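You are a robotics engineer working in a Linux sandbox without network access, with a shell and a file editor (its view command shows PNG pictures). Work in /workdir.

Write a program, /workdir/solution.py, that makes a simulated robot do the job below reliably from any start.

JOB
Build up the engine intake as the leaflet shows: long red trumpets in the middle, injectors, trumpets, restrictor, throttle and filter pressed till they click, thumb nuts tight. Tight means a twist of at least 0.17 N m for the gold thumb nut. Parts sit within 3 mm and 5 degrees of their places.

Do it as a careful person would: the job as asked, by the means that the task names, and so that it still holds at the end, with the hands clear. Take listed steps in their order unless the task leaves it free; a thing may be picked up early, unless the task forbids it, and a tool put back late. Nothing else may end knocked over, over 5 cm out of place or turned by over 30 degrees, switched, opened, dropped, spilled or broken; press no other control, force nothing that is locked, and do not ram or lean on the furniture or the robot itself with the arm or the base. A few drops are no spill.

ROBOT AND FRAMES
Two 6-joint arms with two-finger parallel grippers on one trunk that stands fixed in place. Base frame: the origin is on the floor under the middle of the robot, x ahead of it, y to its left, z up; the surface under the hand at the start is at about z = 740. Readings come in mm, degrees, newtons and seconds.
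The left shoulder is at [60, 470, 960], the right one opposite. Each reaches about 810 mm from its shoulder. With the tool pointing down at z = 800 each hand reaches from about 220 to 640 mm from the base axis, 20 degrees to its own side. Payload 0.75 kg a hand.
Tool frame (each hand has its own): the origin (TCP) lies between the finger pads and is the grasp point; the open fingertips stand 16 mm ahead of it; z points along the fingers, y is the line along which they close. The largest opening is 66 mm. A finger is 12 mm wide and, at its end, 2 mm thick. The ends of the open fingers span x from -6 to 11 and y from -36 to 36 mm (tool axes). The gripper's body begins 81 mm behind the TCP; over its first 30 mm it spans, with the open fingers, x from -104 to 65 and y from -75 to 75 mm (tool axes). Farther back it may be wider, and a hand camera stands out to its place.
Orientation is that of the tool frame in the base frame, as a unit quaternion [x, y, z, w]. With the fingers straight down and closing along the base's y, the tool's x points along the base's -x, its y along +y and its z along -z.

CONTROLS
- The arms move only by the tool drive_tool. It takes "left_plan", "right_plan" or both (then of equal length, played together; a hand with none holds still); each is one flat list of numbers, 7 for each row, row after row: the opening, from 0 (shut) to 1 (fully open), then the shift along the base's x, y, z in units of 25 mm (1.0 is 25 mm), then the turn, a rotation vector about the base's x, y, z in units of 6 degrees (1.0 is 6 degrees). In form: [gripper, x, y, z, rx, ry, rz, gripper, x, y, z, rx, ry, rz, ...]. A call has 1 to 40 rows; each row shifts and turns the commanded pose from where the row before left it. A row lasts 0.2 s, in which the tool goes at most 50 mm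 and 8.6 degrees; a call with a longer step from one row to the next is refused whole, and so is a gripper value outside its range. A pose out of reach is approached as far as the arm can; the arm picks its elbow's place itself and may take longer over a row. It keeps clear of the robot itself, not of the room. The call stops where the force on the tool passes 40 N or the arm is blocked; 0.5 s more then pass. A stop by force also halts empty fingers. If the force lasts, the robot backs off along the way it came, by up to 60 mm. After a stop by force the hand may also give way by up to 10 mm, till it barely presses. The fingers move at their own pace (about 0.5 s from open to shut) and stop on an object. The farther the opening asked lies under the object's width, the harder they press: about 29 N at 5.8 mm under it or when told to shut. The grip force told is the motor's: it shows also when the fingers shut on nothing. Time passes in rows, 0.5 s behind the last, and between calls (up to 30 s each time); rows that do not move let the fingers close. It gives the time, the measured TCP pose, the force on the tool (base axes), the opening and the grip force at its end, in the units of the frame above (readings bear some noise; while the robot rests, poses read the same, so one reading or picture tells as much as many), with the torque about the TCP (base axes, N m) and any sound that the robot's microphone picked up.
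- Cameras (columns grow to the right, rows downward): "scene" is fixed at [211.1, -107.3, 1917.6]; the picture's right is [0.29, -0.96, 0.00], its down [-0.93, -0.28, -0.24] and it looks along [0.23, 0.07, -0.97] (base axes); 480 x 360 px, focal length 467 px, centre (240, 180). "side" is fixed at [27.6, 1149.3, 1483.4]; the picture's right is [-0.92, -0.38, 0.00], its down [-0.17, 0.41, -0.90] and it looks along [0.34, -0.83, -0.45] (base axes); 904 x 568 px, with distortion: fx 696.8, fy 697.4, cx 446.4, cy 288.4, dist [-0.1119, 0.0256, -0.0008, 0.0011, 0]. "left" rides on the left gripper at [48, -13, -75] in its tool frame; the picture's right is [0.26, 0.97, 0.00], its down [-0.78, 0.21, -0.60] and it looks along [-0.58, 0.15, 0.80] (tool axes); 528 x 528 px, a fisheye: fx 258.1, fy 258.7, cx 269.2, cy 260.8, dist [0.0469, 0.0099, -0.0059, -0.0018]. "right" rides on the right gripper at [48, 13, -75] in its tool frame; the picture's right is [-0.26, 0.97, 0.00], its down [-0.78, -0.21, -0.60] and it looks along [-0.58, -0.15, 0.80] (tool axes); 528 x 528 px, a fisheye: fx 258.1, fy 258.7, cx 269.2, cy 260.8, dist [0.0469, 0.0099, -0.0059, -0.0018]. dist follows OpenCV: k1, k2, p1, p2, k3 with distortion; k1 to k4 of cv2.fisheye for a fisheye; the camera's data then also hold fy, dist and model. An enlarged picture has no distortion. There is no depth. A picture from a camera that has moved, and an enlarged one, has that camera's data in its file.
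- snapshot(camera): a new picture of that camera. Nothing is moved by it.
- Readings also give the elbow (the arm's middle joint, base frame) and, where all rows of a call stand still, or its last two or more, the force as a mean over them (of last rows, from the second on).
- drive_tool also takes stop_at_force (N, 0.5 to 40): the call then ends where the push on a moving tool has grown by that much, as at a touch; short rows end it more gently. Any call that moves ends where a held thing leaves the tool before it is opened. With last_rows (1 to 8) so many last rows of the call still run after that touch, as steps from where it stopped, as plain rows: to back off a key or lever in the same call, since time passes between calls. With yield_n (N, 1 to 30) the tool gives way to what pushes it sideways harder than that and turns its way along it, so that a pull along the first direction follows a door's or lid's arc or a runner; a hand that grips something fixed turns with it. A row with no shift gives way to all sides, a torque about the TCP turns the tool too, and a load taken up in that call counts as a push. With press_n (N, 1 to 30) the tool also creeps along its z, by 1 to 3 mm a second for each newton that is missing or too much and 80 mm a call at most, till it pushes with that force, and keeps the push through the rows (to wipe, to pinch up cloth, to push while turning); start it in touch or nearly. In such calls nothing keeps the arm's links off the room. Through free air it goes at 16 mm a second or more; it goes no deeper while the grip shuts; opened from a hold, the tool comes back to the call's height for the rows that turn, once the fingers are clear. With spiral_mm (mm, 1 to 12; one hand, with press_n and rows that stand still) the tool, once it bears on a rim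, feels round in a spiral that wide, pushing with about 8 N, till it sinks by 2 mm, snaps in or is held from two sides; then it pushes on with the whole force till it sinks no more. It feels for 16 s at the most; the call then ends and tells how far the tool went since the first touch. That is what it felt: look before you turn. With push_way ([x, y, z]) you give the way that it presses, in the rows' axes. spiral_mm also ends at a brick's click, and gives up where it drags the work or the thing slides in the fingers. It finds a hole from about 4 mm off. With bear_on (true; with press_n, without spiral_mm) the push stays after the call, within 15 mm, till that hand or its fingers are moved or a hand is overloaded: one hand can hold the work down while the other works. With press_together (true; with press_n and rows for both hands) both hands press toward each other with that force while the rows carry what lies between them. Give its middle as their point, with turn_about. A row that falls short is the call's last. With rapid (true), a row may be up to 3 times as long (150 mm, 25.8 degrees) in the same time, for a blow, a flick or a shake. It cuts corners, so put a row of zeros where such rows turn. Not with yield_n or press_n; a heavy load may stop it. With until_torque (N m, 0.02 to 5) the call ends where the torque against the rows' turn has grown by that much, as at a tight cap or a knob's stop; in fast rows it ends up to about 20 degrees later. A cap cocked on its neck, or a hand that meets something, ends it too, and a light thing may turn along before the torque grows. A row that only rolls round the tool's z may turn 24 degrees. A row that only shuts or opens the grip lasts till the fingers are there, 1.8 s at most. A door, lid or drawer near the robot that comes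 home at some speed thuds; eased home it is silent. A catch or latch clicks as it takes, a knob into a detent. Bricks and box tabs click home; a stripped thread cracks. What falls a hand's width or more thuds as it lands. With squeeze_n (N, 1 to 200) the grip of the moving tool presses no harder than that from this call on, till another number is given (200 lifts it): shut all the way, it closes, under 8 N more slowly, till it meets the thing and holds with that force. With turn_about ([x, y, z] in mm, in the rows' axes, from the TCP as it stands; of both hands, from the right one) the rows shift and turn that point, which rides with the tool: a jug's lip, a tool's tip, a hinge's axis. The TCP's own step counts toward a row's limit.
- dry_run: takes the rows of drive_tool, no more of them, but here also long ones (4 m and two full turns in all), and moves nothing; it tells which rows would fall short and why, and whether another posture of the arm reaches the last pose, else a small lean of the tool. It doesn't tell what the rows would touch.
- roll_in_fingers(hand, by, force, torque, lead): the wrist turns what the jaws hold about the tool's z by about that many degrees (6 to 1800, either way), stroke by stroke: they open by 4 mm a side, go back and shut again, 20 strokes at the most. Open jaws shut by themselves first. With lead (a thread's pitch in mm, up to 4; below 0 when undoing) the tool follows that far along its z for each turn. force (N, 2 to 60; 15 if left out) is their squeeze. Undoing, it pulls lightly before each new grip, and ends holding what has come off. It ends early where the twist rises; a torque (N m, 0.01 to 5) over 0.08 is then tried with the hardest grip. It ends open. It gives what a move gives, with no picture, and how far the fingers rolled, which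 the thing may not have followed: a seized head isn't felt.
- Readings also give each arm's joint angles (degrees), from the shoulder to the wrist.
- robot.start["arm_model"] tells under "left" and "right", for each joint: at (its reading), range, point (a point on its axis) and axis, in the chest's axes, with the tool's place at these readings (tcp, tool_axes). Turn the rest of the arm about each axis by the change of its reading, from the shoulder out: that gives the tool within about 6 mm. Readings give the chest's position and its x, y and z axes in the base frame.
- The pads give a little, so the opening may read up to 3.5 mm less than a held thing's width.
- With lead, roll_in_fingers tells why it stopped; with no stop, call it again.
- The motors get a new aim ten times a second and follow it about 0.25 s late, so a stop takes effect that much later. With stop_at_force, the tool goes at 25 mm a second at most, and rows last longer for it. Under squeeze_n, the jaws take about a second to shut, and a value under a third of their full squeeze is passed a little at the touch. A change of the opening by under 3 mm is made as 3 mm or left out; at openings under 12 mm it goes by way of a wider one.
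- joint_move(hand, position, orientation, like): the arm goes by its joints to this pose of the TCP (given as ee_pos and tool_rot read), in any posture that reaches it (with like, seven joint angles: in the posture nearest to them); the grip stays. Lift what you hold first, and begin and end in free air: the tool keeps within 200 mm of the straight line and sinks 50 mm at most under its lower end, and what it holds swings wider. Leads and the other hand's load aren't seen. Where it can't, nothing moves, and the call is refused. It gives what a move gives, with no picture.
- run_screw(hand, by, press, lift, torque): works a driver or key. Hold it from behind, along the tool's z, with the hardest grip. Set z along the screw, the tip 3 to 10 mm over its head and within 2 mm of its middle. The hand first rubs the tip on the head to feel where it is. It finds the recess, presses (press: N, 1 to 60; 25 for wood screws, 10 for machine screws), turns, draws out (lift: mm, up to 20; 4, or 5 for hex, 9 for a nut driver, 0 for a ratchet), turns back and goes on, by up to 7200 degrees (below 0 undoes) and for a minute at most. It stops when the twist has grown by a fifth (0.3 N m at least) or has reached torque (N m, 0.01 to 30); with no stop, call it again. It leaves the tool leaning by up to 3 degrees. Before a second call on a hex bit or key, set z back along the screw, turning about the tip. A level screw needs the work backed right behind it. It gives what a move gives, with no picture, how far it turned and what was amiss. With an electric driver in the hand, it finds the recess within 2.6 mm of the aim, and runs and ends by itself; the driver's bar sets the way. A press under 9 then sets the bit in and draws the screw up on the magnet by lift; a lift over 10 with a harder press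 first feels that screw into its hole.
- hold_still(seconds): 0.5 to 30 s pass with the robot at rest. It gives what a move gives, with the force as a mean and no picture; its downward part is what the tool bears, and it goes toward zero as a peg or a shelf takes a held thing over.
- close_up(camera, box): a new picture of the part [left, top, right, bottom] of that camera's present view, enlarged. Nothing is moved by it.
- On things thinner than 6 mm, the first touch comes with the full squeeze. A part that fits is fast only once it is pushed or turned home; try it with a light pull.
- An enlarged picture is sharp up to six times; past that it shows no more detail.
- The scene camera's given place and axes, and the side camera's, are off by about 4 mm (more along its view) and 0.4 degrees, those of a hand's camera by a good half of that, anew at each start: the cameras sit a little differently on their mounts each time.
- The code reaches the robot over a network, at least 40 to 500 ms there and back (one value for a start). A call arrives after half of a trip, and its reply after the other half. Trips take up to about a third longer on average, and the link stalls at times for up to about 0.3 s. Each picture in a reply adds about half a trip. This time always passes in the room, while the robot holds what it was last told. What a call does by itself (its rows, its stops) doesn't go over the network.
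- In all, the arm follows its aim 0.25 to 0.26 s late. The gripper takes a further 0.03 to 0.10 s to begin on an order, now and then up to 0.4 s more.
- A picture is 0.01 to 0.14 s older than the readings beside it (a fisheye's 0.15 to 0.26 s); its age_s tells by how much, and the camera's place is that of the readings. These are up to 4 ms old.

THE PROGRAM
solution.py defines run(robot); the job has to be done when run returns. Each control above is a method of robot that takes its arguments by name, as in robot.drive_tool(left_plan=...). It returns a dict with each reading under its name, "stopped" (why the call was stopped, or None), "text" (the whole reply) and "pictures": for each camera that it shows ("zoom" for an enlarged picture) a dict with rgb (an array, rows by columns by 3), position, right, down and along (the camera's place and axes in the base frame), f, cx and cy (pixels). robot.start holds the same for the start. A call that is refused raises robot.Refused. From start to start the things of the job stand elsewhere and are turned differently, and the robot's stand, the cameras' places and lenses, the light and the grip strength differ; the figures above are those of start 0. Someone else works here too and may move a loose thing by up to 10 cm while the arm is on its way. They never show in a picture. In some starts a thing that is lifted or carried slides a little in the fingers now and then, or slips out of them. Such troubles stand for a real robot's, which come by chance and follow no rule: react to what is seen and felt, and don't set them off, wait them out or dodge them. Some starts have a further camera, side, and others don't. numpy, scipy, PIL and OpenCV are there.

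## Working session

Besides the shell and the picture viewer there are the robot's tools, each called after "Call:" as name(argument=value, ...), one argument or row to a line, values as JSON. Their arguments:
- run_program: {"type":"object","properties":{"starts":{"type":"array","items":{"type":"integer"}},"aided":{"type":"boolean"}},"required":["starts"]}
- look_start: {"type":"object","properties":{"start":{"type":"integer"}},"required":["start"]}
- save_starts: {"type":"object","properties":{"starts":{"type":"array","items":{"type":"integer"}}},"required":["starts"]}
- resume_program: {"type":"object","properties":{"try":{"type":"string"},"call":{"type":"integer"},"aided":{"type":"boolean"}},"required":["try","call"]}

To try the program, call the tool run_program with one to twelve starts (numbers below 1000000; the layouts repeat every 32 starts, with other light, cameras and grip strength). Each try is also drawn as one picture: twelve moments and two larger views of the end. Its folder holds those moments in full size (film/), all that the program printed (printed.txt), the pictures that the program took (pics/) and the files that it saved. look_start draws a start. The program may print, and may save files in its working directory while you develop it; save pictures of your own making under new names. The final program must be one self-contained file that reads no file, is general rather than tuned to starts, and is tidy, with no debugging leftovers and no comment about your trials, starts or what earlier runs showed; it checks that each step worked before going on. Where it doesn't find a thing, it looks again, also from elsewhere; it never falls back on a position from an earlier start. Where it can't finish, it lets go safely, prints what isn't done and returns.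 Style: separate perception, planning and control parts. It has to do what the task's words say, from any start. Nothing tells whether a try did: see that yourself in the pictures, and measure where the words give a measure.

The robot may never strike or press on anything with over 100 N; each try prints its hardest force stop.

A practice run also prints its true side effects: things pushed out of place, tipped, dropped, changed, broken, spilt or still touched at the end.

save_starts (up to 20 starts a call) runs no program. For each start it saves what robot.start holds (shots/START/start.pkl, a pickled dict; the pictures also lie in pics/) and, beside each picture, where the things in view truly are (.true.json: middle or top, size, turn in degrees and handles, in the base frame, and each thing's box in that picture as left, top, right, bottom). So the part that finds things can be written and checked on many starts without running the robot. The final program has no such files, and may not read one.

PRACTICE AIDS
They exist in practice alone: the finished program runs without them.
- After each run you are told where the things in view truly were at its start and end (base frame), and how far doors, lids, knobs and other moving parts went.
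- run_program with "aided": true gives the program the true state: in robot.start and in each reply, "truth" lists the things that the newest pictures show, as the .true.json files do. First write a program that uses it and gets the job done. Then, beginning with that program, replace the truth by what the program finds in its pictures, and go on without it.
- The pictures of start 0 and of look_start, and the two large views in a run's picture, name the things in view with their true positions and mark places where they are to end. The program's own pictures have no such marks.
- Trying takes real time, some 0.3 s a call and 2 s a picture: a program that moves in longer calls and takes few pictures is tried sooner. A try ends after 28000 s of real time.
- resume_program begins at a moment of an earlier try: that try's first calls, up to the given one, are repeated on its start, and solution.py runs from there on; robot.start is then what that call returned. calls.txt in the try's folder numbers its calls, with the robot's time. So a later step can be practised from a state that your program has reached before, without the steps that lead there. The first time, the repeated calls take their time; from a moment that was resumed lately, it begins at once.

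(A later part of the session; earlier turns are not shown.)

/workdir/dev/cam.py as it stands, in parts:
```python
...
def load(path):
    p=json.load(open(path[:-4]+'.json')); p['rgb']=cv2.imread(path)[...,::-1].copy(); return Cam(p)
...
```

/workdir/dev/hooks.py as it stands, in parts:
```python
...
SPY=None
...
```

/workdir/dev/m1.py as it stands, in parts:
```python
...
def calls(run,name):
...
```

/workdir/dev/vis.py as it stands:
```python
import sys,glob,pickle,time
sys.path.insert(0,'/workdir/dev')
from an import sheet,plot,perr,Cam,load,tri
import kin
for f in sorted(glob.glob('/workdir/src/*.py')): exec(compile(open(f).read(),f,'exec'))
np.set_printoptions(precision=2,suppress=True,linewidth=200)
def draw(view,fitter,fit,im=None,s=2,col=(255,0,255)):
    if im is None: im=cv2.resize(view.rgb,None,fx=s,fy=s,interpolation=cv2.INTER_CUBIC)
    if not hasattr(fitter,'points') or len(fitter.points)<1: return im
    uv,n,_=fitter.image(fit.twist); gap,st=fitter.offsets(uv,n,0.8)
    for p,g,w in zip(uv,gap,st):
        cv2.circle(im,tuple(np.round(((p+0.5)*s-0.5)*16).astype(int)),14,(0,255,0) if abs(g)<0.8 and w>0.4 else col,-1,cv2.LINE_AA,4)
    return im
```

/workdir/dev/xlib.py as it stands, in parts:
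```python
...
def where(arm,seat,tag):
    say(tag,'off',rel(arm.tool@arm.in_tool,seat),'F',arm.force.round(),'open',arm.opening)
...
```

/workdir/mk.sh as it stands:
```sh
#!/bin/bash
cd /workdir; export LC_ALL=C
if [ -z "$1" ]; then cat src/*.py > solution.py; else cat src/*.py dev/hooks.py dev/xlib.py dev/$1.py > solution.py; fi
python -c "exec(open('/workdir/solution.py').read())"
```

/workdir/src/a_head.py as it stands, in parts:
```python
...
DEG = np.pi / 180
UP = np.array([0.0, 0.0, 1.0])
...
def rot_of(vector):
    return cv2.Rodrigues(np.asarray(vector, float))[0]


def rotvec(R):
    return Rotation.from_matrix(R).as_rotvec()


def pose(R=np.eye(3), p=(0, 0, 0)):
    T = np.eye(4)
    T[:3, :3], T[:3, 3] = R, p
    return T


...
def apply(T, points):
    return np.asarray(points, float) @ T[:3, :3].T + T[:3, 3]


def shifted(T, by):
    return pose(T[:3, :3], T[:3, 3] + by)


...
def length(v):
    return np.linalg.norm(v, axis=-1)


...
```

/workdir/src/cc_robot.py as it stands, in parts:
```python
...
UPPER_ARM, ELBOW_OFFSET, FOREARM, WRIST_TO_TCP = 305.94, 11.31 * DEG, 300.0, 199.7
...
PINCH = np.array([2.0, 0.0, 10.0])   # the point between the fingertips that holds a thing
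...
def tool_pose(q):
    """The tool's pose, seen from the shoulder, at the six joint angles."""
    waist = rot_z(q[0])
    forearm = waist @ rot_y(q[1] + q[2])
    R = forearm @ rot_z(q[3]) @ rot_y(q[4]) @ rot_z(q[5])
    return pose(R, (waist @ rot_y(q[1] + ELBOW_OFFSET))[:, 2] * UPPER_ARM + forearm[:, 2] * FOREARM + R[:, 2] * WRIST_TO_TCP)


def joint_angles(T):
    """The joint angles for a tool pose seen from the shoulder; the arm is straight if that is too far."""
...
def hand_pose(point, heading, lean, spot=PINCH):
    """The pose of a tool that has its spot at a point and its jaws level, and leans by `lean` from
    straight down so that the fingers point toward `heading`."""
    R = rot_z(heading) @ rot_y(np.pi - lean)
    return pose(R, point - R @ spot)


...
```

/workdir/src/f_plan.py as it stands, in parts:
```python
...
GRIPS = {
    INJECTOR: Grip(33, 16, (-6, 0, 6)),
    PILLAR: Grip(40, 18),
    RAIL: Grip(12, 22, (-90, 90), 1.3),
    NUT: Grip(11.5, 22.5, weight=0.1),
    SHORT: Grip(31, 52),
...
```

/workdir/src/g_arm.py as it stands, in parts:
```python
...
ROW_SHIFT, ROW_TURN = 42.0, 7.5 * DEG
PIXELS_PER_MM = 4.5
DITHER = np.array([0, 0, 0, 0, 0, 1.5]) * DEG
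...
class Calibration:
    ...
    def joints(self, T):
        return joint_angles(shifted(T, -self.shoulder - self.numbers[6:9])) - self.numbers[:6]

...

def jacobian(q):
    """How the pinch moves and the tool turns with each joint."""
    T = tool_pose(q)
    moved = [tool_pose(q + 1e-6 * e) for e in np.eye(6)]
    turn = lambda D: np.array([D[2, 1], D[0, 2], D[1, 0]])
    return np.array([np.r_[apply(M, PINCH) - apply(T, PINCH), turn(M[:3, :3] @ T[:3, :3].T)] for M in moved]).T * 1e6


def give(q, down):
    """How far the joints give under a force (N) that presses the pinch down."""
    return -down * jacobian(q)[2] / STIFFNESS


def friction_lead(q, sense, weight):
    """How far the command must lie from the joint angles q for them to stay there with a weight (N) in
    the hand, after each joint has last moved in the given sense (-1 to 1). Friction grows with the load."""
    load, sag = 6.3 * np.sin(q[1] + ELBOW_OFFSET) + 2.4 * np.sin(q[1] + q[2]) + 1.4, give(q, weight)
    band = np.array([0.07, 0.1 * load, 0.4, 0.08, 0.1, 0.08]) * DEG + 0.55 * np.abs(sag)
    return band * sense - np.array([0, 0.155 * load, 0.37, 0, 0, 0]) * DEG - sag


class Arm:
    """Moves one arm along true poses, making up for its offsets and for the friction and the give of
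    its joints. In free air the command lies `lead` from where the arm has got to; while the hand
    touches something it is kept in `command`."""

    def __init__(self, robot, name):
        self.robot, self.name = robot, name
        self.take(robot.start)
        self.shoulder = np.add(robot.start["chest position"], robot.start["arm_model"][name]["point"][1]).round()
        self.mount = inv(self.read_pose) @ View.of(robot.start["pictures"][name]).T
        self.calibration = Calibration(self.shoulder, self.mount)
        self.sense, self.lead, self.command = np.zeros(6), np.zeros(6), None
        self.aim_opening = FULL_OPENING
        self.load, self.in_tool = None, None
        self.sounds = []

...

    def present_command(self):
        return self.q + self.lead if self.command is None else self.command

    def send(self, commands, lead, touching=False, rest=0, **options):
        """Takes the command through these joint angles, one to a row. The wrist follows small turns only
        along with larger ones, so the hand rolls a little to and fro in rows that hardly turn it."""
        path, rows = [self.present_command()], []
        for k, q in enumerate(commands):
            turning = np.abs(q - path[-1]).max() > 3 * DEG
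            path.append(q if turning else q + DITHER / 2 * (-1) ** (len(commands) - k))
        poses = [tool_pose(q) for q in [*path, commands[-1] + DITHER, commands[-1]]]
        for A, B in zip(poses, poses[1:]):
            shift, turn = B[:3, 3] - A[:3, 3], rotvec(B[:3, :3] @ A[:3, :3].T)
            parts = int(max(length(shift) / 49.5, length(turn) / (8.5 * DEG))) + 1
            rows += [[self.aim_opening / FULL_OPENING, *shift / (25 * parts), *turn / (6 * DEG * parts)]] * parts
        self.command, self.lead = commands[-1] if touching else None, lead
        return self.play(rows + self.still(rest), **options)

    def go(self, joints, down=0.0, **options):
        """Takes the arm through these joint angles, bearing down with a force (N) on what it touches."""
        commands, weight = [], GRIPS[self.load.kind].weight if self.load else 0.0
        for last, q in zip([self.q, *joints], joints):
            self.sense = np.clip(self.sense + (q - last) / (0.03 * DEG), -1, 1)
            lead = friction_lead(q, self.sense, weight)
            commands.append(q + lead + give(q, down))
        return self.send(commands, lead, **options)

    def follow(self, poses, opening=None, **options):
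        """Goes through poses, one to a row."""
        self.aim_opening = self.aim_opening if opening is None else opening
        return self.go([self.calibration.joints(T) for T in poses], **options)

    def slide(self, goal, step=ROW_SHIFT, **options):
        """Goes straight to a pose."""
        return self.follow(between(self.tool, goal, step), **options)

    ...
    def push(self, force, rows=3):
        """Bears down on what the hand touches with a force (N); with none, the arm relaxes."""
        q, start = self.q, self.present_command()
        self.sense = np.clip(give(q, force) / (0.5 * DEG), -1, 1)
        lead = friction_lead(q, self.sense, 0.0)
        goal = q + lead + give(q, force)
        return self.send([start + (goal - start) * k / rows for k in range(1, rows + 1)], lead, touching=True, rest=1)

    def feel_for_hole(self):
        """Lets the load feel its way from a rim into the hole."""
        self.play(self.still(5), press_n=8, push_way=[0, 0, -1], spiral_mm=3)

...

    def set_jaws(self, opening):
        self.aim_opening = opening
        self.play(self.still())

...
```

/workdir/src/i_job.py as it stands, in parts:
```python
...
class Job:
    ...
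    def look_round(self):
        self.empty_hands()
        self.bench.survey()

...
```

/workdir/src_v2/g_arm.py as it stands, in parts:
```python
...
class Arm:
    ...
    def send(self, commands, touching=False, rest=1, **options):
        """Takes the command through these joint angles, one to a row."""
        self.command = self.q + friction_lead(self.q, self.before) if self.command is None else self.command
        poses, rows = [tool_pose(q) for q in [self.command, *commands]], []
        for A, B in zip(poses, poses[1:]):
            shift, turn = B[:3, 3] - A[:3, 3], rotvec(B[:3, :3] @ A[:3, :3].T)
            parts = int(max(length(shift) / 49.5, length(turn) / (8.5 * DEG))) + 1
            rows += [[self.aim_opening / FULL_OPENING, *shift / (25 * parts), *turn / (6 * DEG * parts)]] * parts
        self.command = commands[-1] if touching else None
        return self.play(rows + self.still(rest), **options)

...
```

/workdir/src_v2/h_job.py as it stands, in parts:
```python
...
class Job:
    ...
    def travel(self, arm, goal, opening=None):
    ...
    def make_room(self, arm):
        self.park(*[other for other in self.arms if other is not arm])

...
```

```bash
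cd /workdir/dev && cat > t17.py <<'EOF'
from m1 import *
C=calls('022_start1','left'); C=[d for d in C if d['n']>12]
f=lambda v:' '.join('%5.2f'%a for a in v)
k=0
for d in C[:150]:
    dith=np.abs(np.diff(d['path'][-2:,5]))[0]/DEG
    if dith>2.5 and k<34:
        k+=1; print(d['n'],'%2d'%d['rows'],'dc',f(((d['c']-d['c0'])/DEG)[:5]),' dq',f(((d['q']-d['q0'])/DEG)[:5]),' q-c',f(((d['q']-d['c'])/DEG)[:5]))
EOF
python t17.py
```

```text
24  6 dc -1.46 -3.15 -2.40 -1.35  2.81  dq -1.51 -1.74 -2.22 -1.22  2.61  q-c -0.24  2.12  0.03  0.68  0.62
25  6 dc  0.34  2.78  2.09  0.97 -1.31  dq  0.01  0.94  2.41  1.25 -1.55  q-c -0.57  0.28  0.35  0.96  0.38
26  3 dc  0.18  0.00 -1.64 -0.49  0.53  dq  0.18  0.22 -1.45 -0.78  0.60  q-c -0.56  0.50  0.53  0.67  0.45
27  3 dc  0.02  0.00 -0.00 -0.13  0.31  dq  0.00  0.08 -0.20 -0.04  0.46  q-c -0.58  0.57  0.34  0.76  0.60
28  6 dc  0.00  0.45  2.04  1.22 -1.68  dq  0.01  0.58  1.52  1.09 -1.87  q-c -0.57  0.71 -0.18  0.63  0.41
44  5 dc -0.49 -3.76 -0.27 -1.73  2.04  dq -0.37 -2.26 -0.43 -1.99  1.79  q-c -0.43  2.18  0.30  0.96  0.30
45  5 dc -0.08  2.77  1.70  1.31 -1.02  dq -0.07  1.29  1.32  0.89 -0.57  q-c -0.42  0.69 -0.07  0.54  0.75
46  3 dc -0.08  0.00 -1.63  0.15  0.55  dq  0.02  0.01 -1.10  0.29  0.07  q-c -0.32  0.70  0.45  0.68  0.27
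47  3 dc -0.04  0.01 -0.01 -0.87  0.56  dq -0.00 -0.04  0.06 -1.01  0.66  q-c -0.29  0.65  0.52  0.54  0.37
48  3 dc  0.07 -0.00  0.00  0.41 -0.52  dq -0.04  0.03 -0.04  0.72 -0.45  q-c -0.40  0.68  0.48  0.85  0.44
49  3 dc  0.13  0.01 -0.01 -0.57  0.42  dq  0.01  0.00  0.09 -0.58  0.15  q-c -0.52  0.68  0.58  0.84  0.17
50  3 dc  0.01 -0.00  0.01  0.51 -0.05  dq -0.00  0.04 -0.14  0.28  0.19  q-c -0.53  0.73  0.44  0.61  0.41
51  6 dc  0.02  0.36  2.17  1.22 -1.89  dq -0.01  0.06  1.88  1.50 -1.74  q-c -0.56  0.42  0.15  0.88  0.56
65  5 dc  0.07 -3.26 -2.15 -2.13  2.48  dq  0.10 -1.94 -1.39 -2.26  2.40  q-c -0.43  1.74  1.01  0.74  0.17
66  6 dc  0.15  3.09  1.37  1.23 -1.55  dq  0.02  1.57  0.73  1.27 -1.12  q-c -0.57  0.22  0.37  0.78  0.60
67  3 dc -0.22 -0.00 -0.00  0.78 -0.05  dq  0.01  0.20  0.07  0.62 -0.11  q-c -0.34  0.42  0.45  0.62  0.53
68  3 dc -0.04  0.01 -1.66 -0.96  0.97  dq -0.04  0.06 -1.58 -0.76  0.92  q-c -0.34  0.48  0.53  0.82  0.48
69  3 dc  0.23  0.17 -0.01 -0.81  0.52  dq  0.05  0.04  0.03 -0.89  0.28  q-c -0.52  0.35  0.58  0.74  0.24
70  3 dc  0.15  0.00 -0.00 -0.34  0.05  dq  0.10  0.18 -0.36 -0.35  0.36  q-c -0.57  0.53  0.22  0.72  0.54
71  6 dc  0.03 -1.00  3.12  2.04 -2.75  dq  0.08  0.05  2.83  1.59 -2.57  q-c -0.51  1.57 -0.07  0.27  0.72
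89  5 dc  0.71 -4.14  0.52 -1.10  1.00  dq  0.66 -2.67  1.06 -0.71  0.90  q-c -0.62  1.93  0.57  0.93  0.43
90  5 dc  0.35  3.04 -1.00  0.67 -1.54  dq  0.36  1.66 -1.17  0.28 -1.40  q-c -0.61  0.55  0.40  0.54  0.57
91  3 dc -0.18  0.13 -0.01 -0.46  1.35  dq -0.02  0.09 -0.05 -0.30  1.24  q-c -0.44  0.51  0.35  0.70  0.46
92  3 dc  0.17 -0.00  0.00 -0.29 -0.33  dq  0.01 -0.05  0.08 -0.39 -0.30  q-c -0.60  0.46  0.43  0.60  0.49
93  3 dc  0.04 -0.00  0.00  0.23  0.26  dq  0.05  0.11 -0.08  0.36  0.14  q-c -0.59  0.57  0.35  0.73  0.37
94  3 dc -0.24 -0.00  0.01 -0.14  0.10  dq  0.00  0.04 -0.08 -0.12  0.23  q-c -0.34  0.61  0.26  0.76  0.51
95  3 dc -0.14  0.00 -0.00  0.14 -0.16  dq  0.02 -0.06  0.13 -0.02 -0.27  q-c -0.19  0.55  0.39  0.60  0.40
96  3 dc -0.14 -0.00  0.01  0.11  0.20  dq -0.20 -0.01  0.07  0.07  0.13  q-c -0.26  0.54  0.45  0.56  0.33
97  5 dc  0.28  0.26  2.31  1.32 -2.16  dq  0.01  0.05  2.02  1.15 -1.91  q-c -0.52  0.33  0.16  0.39  0.58
111  6 dc -0.66 -2.57 -4.37 -2.33  3.22  dq -0.56 -0.56 -4.20 -2.16  3.09  q-c -0.38  2.33  0.31  0.73  0.51
112  5 dc -0.10  1.99  3.04  1.37 -1.72  dq -0.03  0.04  2.72  1.13 -1.40  q-c -0.31  0.38 -0.01  0.49  0.83
113  3 dc -0.03  0.00  0.00  0.19 -0.61  dq -0.02  0.13 -0.04 -0.02 -0.72  q-c -0.30  0.51 -0.06  0.29  0.71
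114  3 dc -0.11 -0.00  0.00  0.71  0.49  dq -0.05  0.04  0.25  0.97  0.49  q-c -0.24  0.56  0.19  0.55  0.71
115  3 dc -0.19 -0.00  0.01  0.38 -0.49  dq -0.34 -0.02 -0.05  0.62 -0.39  q-c -0.39  0.53  0.13  0.79  0.82
```

```bash
cd /workdir/dev && cat > t18.py <<'EOF'
from m1 import *
for run,name in (('022_start1','left'),('022_start1','right')):
    C=calls(run,name); L={n:r for n,f,kw,r in pickle.load(open(f'/workdir/runs/{run}/calls.pkl','rb'))}
    J=np.array([np.array(L[d['n']][name+'_joint angles'])[[0,1,3,4,5,6]] for d in C]); Q=np.array([d['q'] for d in C])/DEG; DC=np.array([d['c']-d['c0'] for d in C])/DEG
    print('j-q mean',(J-Q).mean(0),'std',(J-Q).std(0))
    held=(np.abs(DC[1:,1:3])<0.02).all(1); print(held.sum(),'held dj',np.diff(J,axis=0)[held][:,1:3].std(0),'dq',np.diff(Q,axis=0)[held][:,1:3].std(0))
    sh=np.array([60,470.*(1 if name=='left' else -1),960])
    print('pos diff',np.array([tool_pose(j*DEG)[:3,3]-d['T'][:3,3] for j,d in zip(J,C)]).std(0))
print(L[100]['text'])
print({k:v for k,v in L[100].items() if k.startswith('left')})
EOF
python t18.py
```

```text
j-q mean [129.18   0.09  -0.13 -95.46   0.03 163.78] std [17.8   0.05  0.08  7.66  0.08 13.77]
74 held dj [0.08 0.11] dq [0.09 0.15]
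pos diff [  0.26 105.77   0.37]
j-q mean [ 0.    0.11 -0.15  0.    0.09 -0.05] std [0.04 0.05 0.08 0.09 0.09 0.09]
40 held dj [0.07 0.12] dq [0.1  0.18]
pos diff [0.24 0.3  0.38]
clock: 185.2
left_ee_pos: [419.6, -20.0, 917.4]
left_tool_rot: [0.052, 0.922, -0.021, 0.382]
left_force: [-2.3, 1.9, 3.3]
left_mean force: [-1.44, 1.77, 3.24]
left_moment: [0.08, 0.1, 0.15]
left_opening: 20.1
left_grip_force: 0.0
left_joint angles: [65.2, 39.7, 0.0, 68.5, -47.3, 55.4, 80.9]
left_elbow: [159.9, 253.9, 1153.1]
right_ee_pos: [228.1, -678.3, 1097.1]
right_tool_rot: [0.381, 0.92, -0.028, 0.088]
right_force: [0.2, -0.4, -0.5]
right_mean force: [-0.17, -0.12, -0.13]
right_moment: [-0.01, 0.01, -0.02]
right_opening: 66.0
right_grip_force: 0.1
right_joint angles: [-52.8, -23.7, 0.0, 107.0, 2.3, 86.5, -7.8]
right_elbow: [20.0, -417.1, 1259.0]
left joints allow a turn about the tool's z of: [250.0, -90.0]
chest position: [-0.1, 0.0, 959.9]
chest axes: [[1.0, 0.0, 0.0], [0.0, 1.0, 0.0], [0.0, 0.0, 1.0]]
{'left_ee_pos': [419.6, -20.0, 917.4], 'left_tool_rot': [0.052, 0.922, -0.021, 0.382], 'left_force': [-2.3, 1.9, 3.3], 'left_mean force': [-1.44, 1.77, 3.24], 'left_moment': [0.08, 0.1, 0.15], 'left_opening': 20.1, 'left_grip_force': 0.0, 'left_joint angles': [65.2, 39.7, 0.0, 68.5, -47.3, 55.4, 80.9], 'left_elbow': [159.9, 253.9, 1153.1], "left joints allow a turn about the tool's z of": [250.0, -90.0]}
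```

```bash
cd /workdir/dev && cat > t19.py <<'EOF'
from vis import *
def track(run,name,start):
    L=pickle.load(open(f'/workdir/runs/{run}/calls.pkl','rb')); sh=np.array([60,470.*(1 if name=='left' else -1),960])
    P=lambda r:pose(Rotation.from_quat(r[name+'_tool_rot']).as_matrix(),np.array(r[name+'_ee_pos'])-sh)
    last=P(start); cmd=last; out=[]
    for n,f,kw,r in L:
        rows=np.reshape(kw.get(name+'_plan',[]),(-1,7))
        if not len(rows): continue
        T=P(r); path=[joint_angles(cmd)]
        for w in rows: cmd=pose(rot_of(w[4:]*6*DEG)@cmd[:3,:3],cmd[:3,3]+25*w[1:4]); path.append(joint_angles(cmd))
        if r['stopped']: cmd=T
        out.append(dict(n=n,q=joint_angles(T),q0=joint_angles(last),c=joint_angles(cmd),c0=path[0],path=np.array(path),stopped=r['stopped'],rows=len(rows),t=r['clock'],kw=kw,T=T,cmd=cmd)); last=T
    return out
if __name__=='__main__':
  st=pickle.load(open('/workdir/shots/1/start.pkl','rb'))
  for name in ('left','right'):
    C=track('022_start1',name,st); E=np.array([(d['q']-d['c'])/DEG for d in C])
    for a in range(0,len(E),25): print(name,C[a]['n'],np.median(E[a:a+25],0),'first',E[a])
  st=pickle.load(open('/workdir/shots/0/start.pkl','rb'))
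  C=track('020_start0','left',st)
  for d in C[:14]: print(d['n'],d['rows'],(d['q']-d['c'])/DEG,d['q']/DEG)
EOF
python t19.py
```

```text
left 1 [-0.05 -0.45  1.28  0.28 -0.61 -0.09] first [ 0.89  0.72 -1.17 -1.02  0.85  1.21]
left 35 [ 0.01 -0.52  1.58  0.28 -0.79 -0.31] first [ 0.01 -0.68  1.6   0.21 -1.13 -0.41]
left 60 [-0.04 -0.57  1.64  0.23 -0.76 -0.02] first [-0.21 -0.65  1.45  0.46 -0.6  -0.3 ]
left 85 [-0.02 -0.63  1.61  0.16 -0.76 -0.07] first [-0.11 -0.7   1.66  0.26 -0.88 -0.01]
left 110 [-0.06 -0.54  1.39  0.23 -0.66 -0.03] first [-0.06 -0.75  1.36  0.17 -0.63 -0.13]
left 135 [ 0.1  -0.61  1.73  0.26 -0.82 -0.09] first [ 0.13 -0.86  1.75  0.07 -0.82  0.19]
left 160 [ 0.09 -0.57  1.63  0.18 -0.86 -0.02] first [-0.09 -0.37  1.32  0.18 -0.83  0.19]
right 2 [-0.4  -0.05  0.39  1.63  0.39 -1.19] first [-0.93  0.51 -1.22  1.07  0.96 -0.61]
right 208 [-0.33 -0.03  0.36  1.5   0.27 -1.1 ] first [-0.24  0.18 -0.04  1.29  0.3  -1.1 ]
right 233 [-0.37 -0.17  0.29  1.57  0.37 -1.24] first [-0.25  1.81  0.11  1.48  0.52 -1.13]
right 258 [-0.35  0.12  0.01  1.48  0.57 -1.11] first [-0.41  1.71 -0.07  1.27  1.   -1.11]
right 283 [-0.28  0.07  0.17  1.49  0.6  -1.13] first [-0.47  0.25  0.11  1.74  0.33 -1.15]
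right 308 [-0.24  0.15 -0.02  1.39  0.65 -0.99] first [-0.22  1.38 -0.1   1.43  0.23 -1.22]
right 333 [-0.31  0.02  0.17  1.49  0.56 -1.06] first [-0.49 -0.1   0.04  1.84  0.32 -1.62]
right 358 [-0.27  0.08 -0.01  1.55  0.62 -1.18] first [-0.13  0.08 -0.3   1.39  1.16 -1.08]
1 20 [ 0.03  0.3  -1.15 -0.84  1.01  0.08] [ 51.98 -23.49 106.79  -2.12  86.42   7.04]
12 23 [ 0.44 -0.39  0.65 -1.34  0.52  1.02] [-46.73  26.59  71.65  -0.26  66.91   0.26]
14 7 [ 0.03 -0.99  1.97 -0.44 -1.31  0.41] [-65.2   34.24  65.79  27.69  62.12 -60.62]
16 9 [ 0.61  1.65 -1.18 -0.65  1.83  0.37] [-27.54  21.92  90.35 -31.82  44.44  63.69]
18 6 [ 0.52  1.3  -0.45 -3.23 -0.38  3.35] [-56.19  21.68  93.26  17.96  27.51 -23.85]
20 8 [ 0.53  0.69 -1.48 -1.52  1.92  0.17] [-42.03  31.08  57.79  -2.07  85.52  42.11]
22 12 [ 0.2  -0.54  0.   -0.37  0.01  0.6 ] [-56.84  30.45  71.37   7.62  72.51 -52.33]
24 8 [ 0.55 -0.44  1.01 -1.56  0.14  1.33] [-46.91  34.16  65.42   1.59  50.95   0.77]
26 25 [ 0.42  0.52 -1.36 -1.32  0.85  0.88] [ 52.96 -24.51 108.83  -0.21  84.47  10.66]
120 27 [ 0.02 -0.95  0.81  1.07 -0.18 -0.89] [ -65.29   30.58  106.15   68.57   43.52 -116.14]
122 4 [ 0.06 -1.07  1.63  1.28 -0.35 -0.54] [ -65.29   35.4   105.88   73.06   41.5  -121.14]
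123 2 [ 0.01 -0.86  1.33  1.1  -0.32 -0.34] [ -65.34   36.31  105.56   73.15   41.61 -121.96]
124 2 [ 0.13 -0.89  1.33  1.32 -0.6  -0.44] [ -65.31   36.28  105.56   73.14   41.88 -122.17]
125 1 [ 0.12 -0.84  1.25  1.37 -0.48 -0.57] [ -65.32   36.32  105.47   73.18   42.   -122.3 ]
```

```bash
cd /workdir && python - <<'EOF'
p='src/g_arm.py'
s=open(p).read()
def sub(old,new):
    global s
    assert old in s, old[:60]
    s=s.replace(old,new,1)
sub('''def jacobian(q):
    """How the pinch moves and the tool turns with each joint."""''','''def jacobian(q, spot=PINCH):
    """How a spot of the tool moves and the tool turns with each joint."""''')
sub('apply(M, PINCH) - apply(T, PINCH), turn(','apply(M, spot) - apply(T, spot), turn(')
a=s.index('def friction_lead'); b=s.index('class Arm:')
s=s[:a]+'''def friction(q, weight):
    """How far the command must lie from the joint angles q for them to stay there with a weight (N) in
    the hand: the middle and the half width of the band in which friction holds them."""
    load, sag = 6.3 * np.sin(q[1] + ELBOW_OFFSET) + 2.4 * np.sin(q[1] + q[2]) + 1.4, give(q, weight)
    middle = -np.array([0, 0.155 * load, 0.37, 0, 0, 0]) * DEG - sag
    return middle, np.array([0.17, 0.1 * load, 0.35, 0.14, 0.15, 0.1]) * DEG + 0.55 * np.abs(sag)


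'''+s[b:]
sub('''    its joints. In free air the command lies `lead` from where the arm has got to; while the hand
    touches something it is kept in `command`."""''','''    its joints. `sense` tells for each joint where in its band of friction it is (-1 to 1). In free air
    the command follows from that and from where the arm has got to; while the hand touches something
    it is kept in `command`."""''')
sub('self.sense, self.lead, self.command = np.zeros(6), np.zeros(6), None','self.sense, self.borne, self.command = np.zeros(6), 0.0, None')
sub('''    def present_command(self):
        return self.q + self.lead if self.command is None else self.command

    def send(self, commands, lead, touching=False, rest=0, **options):''','''    def holding_command(self, q):
        middle, band = friction(q, self.borne)
        return q + middle + band * self.sense

    def present_command(self):
        return self.holding_command(self.q) if self.command is None else self.command

    def send(self, start, commands, touching=False, rest=0, **options):''')
sub('path, rows = [self.present_command()], []','path, rows = [start], []')
sub('self.command, self.lead = commands[-1] if touching else None, lead','self.command = commands[-1] if touching else None')
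a=s.index('        commands, weight = [], GRIPS'); b=s.index('    def follow(')
s=s[:a]+'''        start, commands, way = self.present_command(), [], [self.q, *joints]
        self.borne = GRIPS[self.load.kind].weight if self.load else 0.0
        for last, q in zip(way, joints):
            self.sense = np.clip(self.sense + (q - last) / (0.03 * DEG), -1, 1)
            commands.append(self.holding_command(q) + give(q, down))
        ran = self.send(start, commands, **options)
        if self.command is None:
            band = friction(self.q, self.borne)[1]
            slid = (np.ptp(way, axis=0) > 1.5 * band) & (np.abs(way[-1] - way[-2]) < FAST_TURN)
            self.sense = np.where(slid, self.sense, np.clip(self.sense + (way[-1] - self.q) / band, -1, 1))
        return ran

'''+s[b:]
sub('''        self.sense = np.clip(give(q, force) / (0.5 * DEG), -1, 1)
        lead = friction_lead(q, self.sense, 0.0)
        goal = q + lead + give(q, force)
        return self.send([start + (goal - start) * k / rows for k in range(1, rows + 1)], lead, touching=True, rest=1)
''','''        self.sense, self.borne = np.clip(give(q, force) / (0.5 * DEG), -1, 1), 0.0
        goal = self.holding_command(q) + give(q, force)
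        return self.send(start, [start + (goal - start) * k / rows for k in range(1, rows + 1)], touching=True, rest=1)
''')
a=s.index('    def feel_for_hole'); b=s.index('    def set_jaws')
s=s[:a]+'''    def shoulder_turn(self, q, drop):
        """The turn of the shoulder alone that lowers the pinch by `drop`."""
        return np.eye(6)[1] * -drop / jacobian(q + self.calibration.numbers[:6])[2, 1]

    def above(self, T, height):
        """The pose from which a dip by `height` leads to T."""
        q = self.calibration.joints(T)
        return self.calibration.tool(q - self.shoulder_turn(q, height))

    def dip(self, drop, **options):
        """Lowers the hand by the shoulder alone, which keeps the friction of the other joints out of its way."""
        turn, rows = self.shoulder_turn(self.q, drop), int(abs(drop) / 3) + 1
        return self.go([self.q + turn * k / rows for k in range(1, rows + 1)], **options)

    def settle(self, goal, across, along, spot=PINCH, turn=1.3 * DEG, tries=7):
        """Corrects the pose until a spot of the tool is within `along` of its goal on the way of a dip, and
        within `across` beside that way. The tool may turn by about `turn` for it."""
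        for _ in range(tries):
            J, tool = jacobian(self.q + self.calibration.numbers[:6], spot), self.tool
            way = J[:3, 1] / J[2, 1]
            scale = np.diag(1 / np.r_[across, across, along, np.full(3, turn)])
            scale[:2, 2] = -way[:2] / across
            gap = scale @ np.r_[apply(goal, spot) - apply(tool, spot), rotvec(goal[:3, :3] @ tool[:3, :3].T)]
            if max(length(gap[:2]), abs(gap[2]), length(gap[3:]) / 1.5) < 1:
                return True
            self.go([self.q + self.correction(scale @ J, gap)])
        return False

    def correction(self, J, gap):
        """The cheapest change of the joints that closes a gap. Each of the big joints brings in an error when it
        moves, above all when it turns back, so it is left alone if its part matters little."""
        options = []
        for big in itertools.product((0, 1), repeat=3):
            free = np.r_[big, 1, 1, 1]
            step = np.linalg.solve((J * free).T @ (J * free) + np.eye(6) / (6 * DEG) ** 2, (J * free).T @ gap)
            errors = free * np.array([0.04, 0.06, 0.06, 0, 0, 0]) * DEG * np.where(step * self.sense < 0, 2, 1)
            options.append((((J @ step - gap) ** 2).sum() + ((J * errors) ** 2).sum(), step))
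        return min(options, key=lambda option: option[0])[1]

'''+s[b:]
sub('PIXELS_PER_MM = 4.5','FAST_TURN = 1.5 * DEG   # a joint that ends a move with a longer row may coast on\nPIXELS_PER_MM = 4.5')
open(p,'w').write(s)
EOF
cat > dev/x9.py <<'EOF'
def main(robot):
    global DITHER
    job=Job(robot); job.look_round(); rng=np.random.default_rng(0); out=[]
    for arm,P,h,l in ((job.arms[0],[424,-18,900.],-6,45),(job.arms[1],[520,-60,920.],40,30)):
        job.make_room(arm)
        T0=hand_pose(np.array(P),h*DEG,l*DEG); job.travel(arm,shifted(T0,30*UP),20)
        for trial in range(20):
            d=(1.5,3)[trial%2]; DITHER=np.eye(6)[5]*d*DEG
            T=shifted(T0,rng.normal(size=3)*3); arm.slide(shifted(T,16*UP+rng.normal(size=3)*1.5),8)
            def miss(G):
                e=apply(arm.tool,PINCH)-apply(G,PINCH); w=jacobian(arm.q)[:3,1]; return np.r_[(e-w/w[2]*e[2])[:2],e[2]]
            time.sleep(3); H=arm.above(T,5.5)
            arm.slide(H,5); e0=miss(H); n=SPY.n
            arm.settle(H,0.6,2.5); e1=miss(H); n=SPY.n-n
            arm.dip(5.5+e1[2]+3); e2=miss(T)
            out.append((arm.name,d,e0,n,e1,e2))
    pickle.dump(out,open('id.pkl','wb'))
    for name in ('left','right'):
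        for d in (1.5,3):
            r=[o for o in out if o[:2]==(name,d)]; f=lambda k:'%s+-%s'%(np.mean([o[k] for o in r],0).round(1),np.std([o[k] for o in r],0).round(1))
            print(name,d,f(2),np.mean([o[3] for o in r]),f(4),f(5))
EOF
./mk.sh x9
```

```text
Traceback (most recent call last):
  File "<string>", line 1, in <module>
    exec(open('/workdir/solution.py').read())
    ~~~~^^^^^^^^^^^^^^^^^^^^^^^^^^^^^^^^^^^^^
  File "<string>", line 1853, in <module>
  File "<string>", line 1836, in after
AttributeError: type object 'Arm' has no attribute 'feel_for_hole'
```

Call:
run_program(
  starts=[1],
)

```text
start 1: the program crashed; ended at 0 s after 0 calls; force stops 0; side effects: none; picture: runs/023_start1/film.png
truly, at the start (base frame, mm): rail pillar middle [507.0, 198.0, 763.0], turned -86.0 degrees; rail pillar middle [564.0, 248.0, 763.0], turned -76.0 degrees; fuel rail middle [265.0, -92.0, 749.0], turned -93.0 degrees; plenum cover middle [439.0, 337.0, 778.0], turned -3.0 degrees; fuel injector middle [347.0, 135.0, 773.0], turned -91.0 degrees; fuel injector middle [346.0, 80.0, 773.0], turned -91.0 degrees; fuel injector middle [345.0, 25.0, 773.0], turned -91.0 degrees; fuel injector middle [344.0, -30.0, 773.0], turned -91.0 degrees; gold thumb nut middle [287.0, 219.0, 746.0], turned -118.0 degrees; gold thumb nut middle [338.0, 226.0, 746.0], turned -121.0 degrees; short intake trumpet middle [458.0, -193.0, 758.0], turned -89.0 degrees; long intake trumpet middle [340.0, -282.0, 765.0], turned -81.0 degrees; long intake trumpet middle [348.0, -141.0, 765.0], turned -92.0 degrees; short intake trumpet middle [380.0, -407.0, 758.0], turned -83.0 degrees; gold thumb nut middle [393.0, 225.0, 746.0], turned -79.0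 degrees; gold thumb nut middle [512.0, 237.0, 746.0], turned -102.0 degrees
truly, at the end (base frame, mm): rail pillar middle [507.0, 198.0, 763.0], turned -86.0 degrees; rail pillar middle [564.0, 248.0, 763.0], turned -76.0 degrees; fuel rail middle [265.0, -92.0, 749.0], turned -93.0 degrees; plenum cover middle [439.0, 337.0, 778.0], turned -3.0 degrees; fuel injector middle [347.0, 135.0, 773.0], turned -91.0 degrees; fuel injector middle [346.0, 80.0, 773.0], turned -91.0 degrees; fuel injector middle [345.0, 25.0, 773.0], turned -91.0 degrees; fuel injector middle [344.0, -30.0, 773.0], turned -91.0 degrees; gold thumb nut middle [287.0, 219.0, 746.0], turned -118.0 degrees; gold thumb nut middle [338.0, 226.0, 746.0], turned -121.0 degrees; short intake trumpet middle [458.0, -193.0, 758.0], turned -89.0 degrees; long intake trumpet middle [340.0, -282.0, 765.0], turned -81.0 degrees; long intake trumpet middle [348.0, -141.0, 765.0], turned -92.0 degrees; short intake trumpet middle [380.0, -407.0, 758.0], turned -83.0 degrees; gold thumb nut middle [393.0, 225.0, 746.0], turned -79.0 degrees; gold thumb nut middle [512.0, 237.0, 746.0], turned -102.0 degrees
Traceback (most recent call last):
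  File "solution.py", line 1853, in <module>
    after(Arm,'feel_for_hole',lambda r,arm:where(arm,SEAT,'FELT'))
    ~~~~~^^^^^^^^^^^^^^^^^^^^^^^^^^^^^^^^^^^^^^^^^^^^^^^^^^^^^^^^^
  File "solution.py", line 1836, in after
    f=getattr(cls,name)
AttributeError: type object 'Arm' has no attribute 'feel_for_hole'
```

```bash
cd /workdir && wc -l src/*.py dev/*.py && cat mk.sh
```

```text
   106 src/a_head.py
   162 src/b_solids.py
   116 src/c_things.py
    70 src/cc_robot.py
   226 src/d_vision.py
   124 src/e_survey.py
   260 src/f_plan.py
   247 src/g_arm.py
   102 src/h_bench.py
   325 src/i_job.py
    25 dev/an.py
    27 dev/b1.py
    47 dev/bundle.py
    42 dev/cam.py
    30 dev/e1.py
    18 dev/e2.py
    14 dev/e3.py
    32 dev/e4.py
    25 dev/e5.py
    38 dev/exp_base.py
    24 dev/fl.py
    80 dev/hooks.py
    37 dev/k1.py
    12 dev/k2.py
    34 dev/kin.py
    19 dev/m1.py
     7 dev/m2.py
    15 dev/mos.py
    25 dev/p1.py
     9 dev/p2.py
    14 dev/p3.py
    19 dev/prof.py
    18 dev/s1.py
     8 dev/s2.py
    11 dev/sh.py
    21 dev/t1.py
    23 dev/t10.py
    34 dev/t11.py
    25 dev/t12.py
    12 dev/t13.py
    27 dev/t14.py
    16 dev/t15.py
     9 dev/t16.py
     8 dev/t17.py
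    10 dev/t18.py
    21 dev/t19.py
    24 dev/t2.py
    25 dev/t3.py
    34 dev/t4.py
    11 dev/t5.py
    21 dev/t6.py
    23 dev/t7.py
    12 dev/t8.py
     5 dev/t9.py
    13 dev/vis.py
    19 dev/x1.py
    18 dev/x2.py
    20 dev/x3.py
    19 dev/x4.py
    20 dev/x5.py
    26 dev/x6.py
     9 dev/x7.py
     2 dev/x8.py
    21 dev/x9.py
    51 dev/xlib.py
  2947 total
#!/bin/bash
cd /workdir; export LC_ALL=C
if [ -z "$1" ]; then cat src/*.py > solution.py; else cat src/*.py dev/hooks.py dev/xlib.py dev/$1.py > solution.py; fi
python -c "exec(open('/workdir/solution.py').read())"
```

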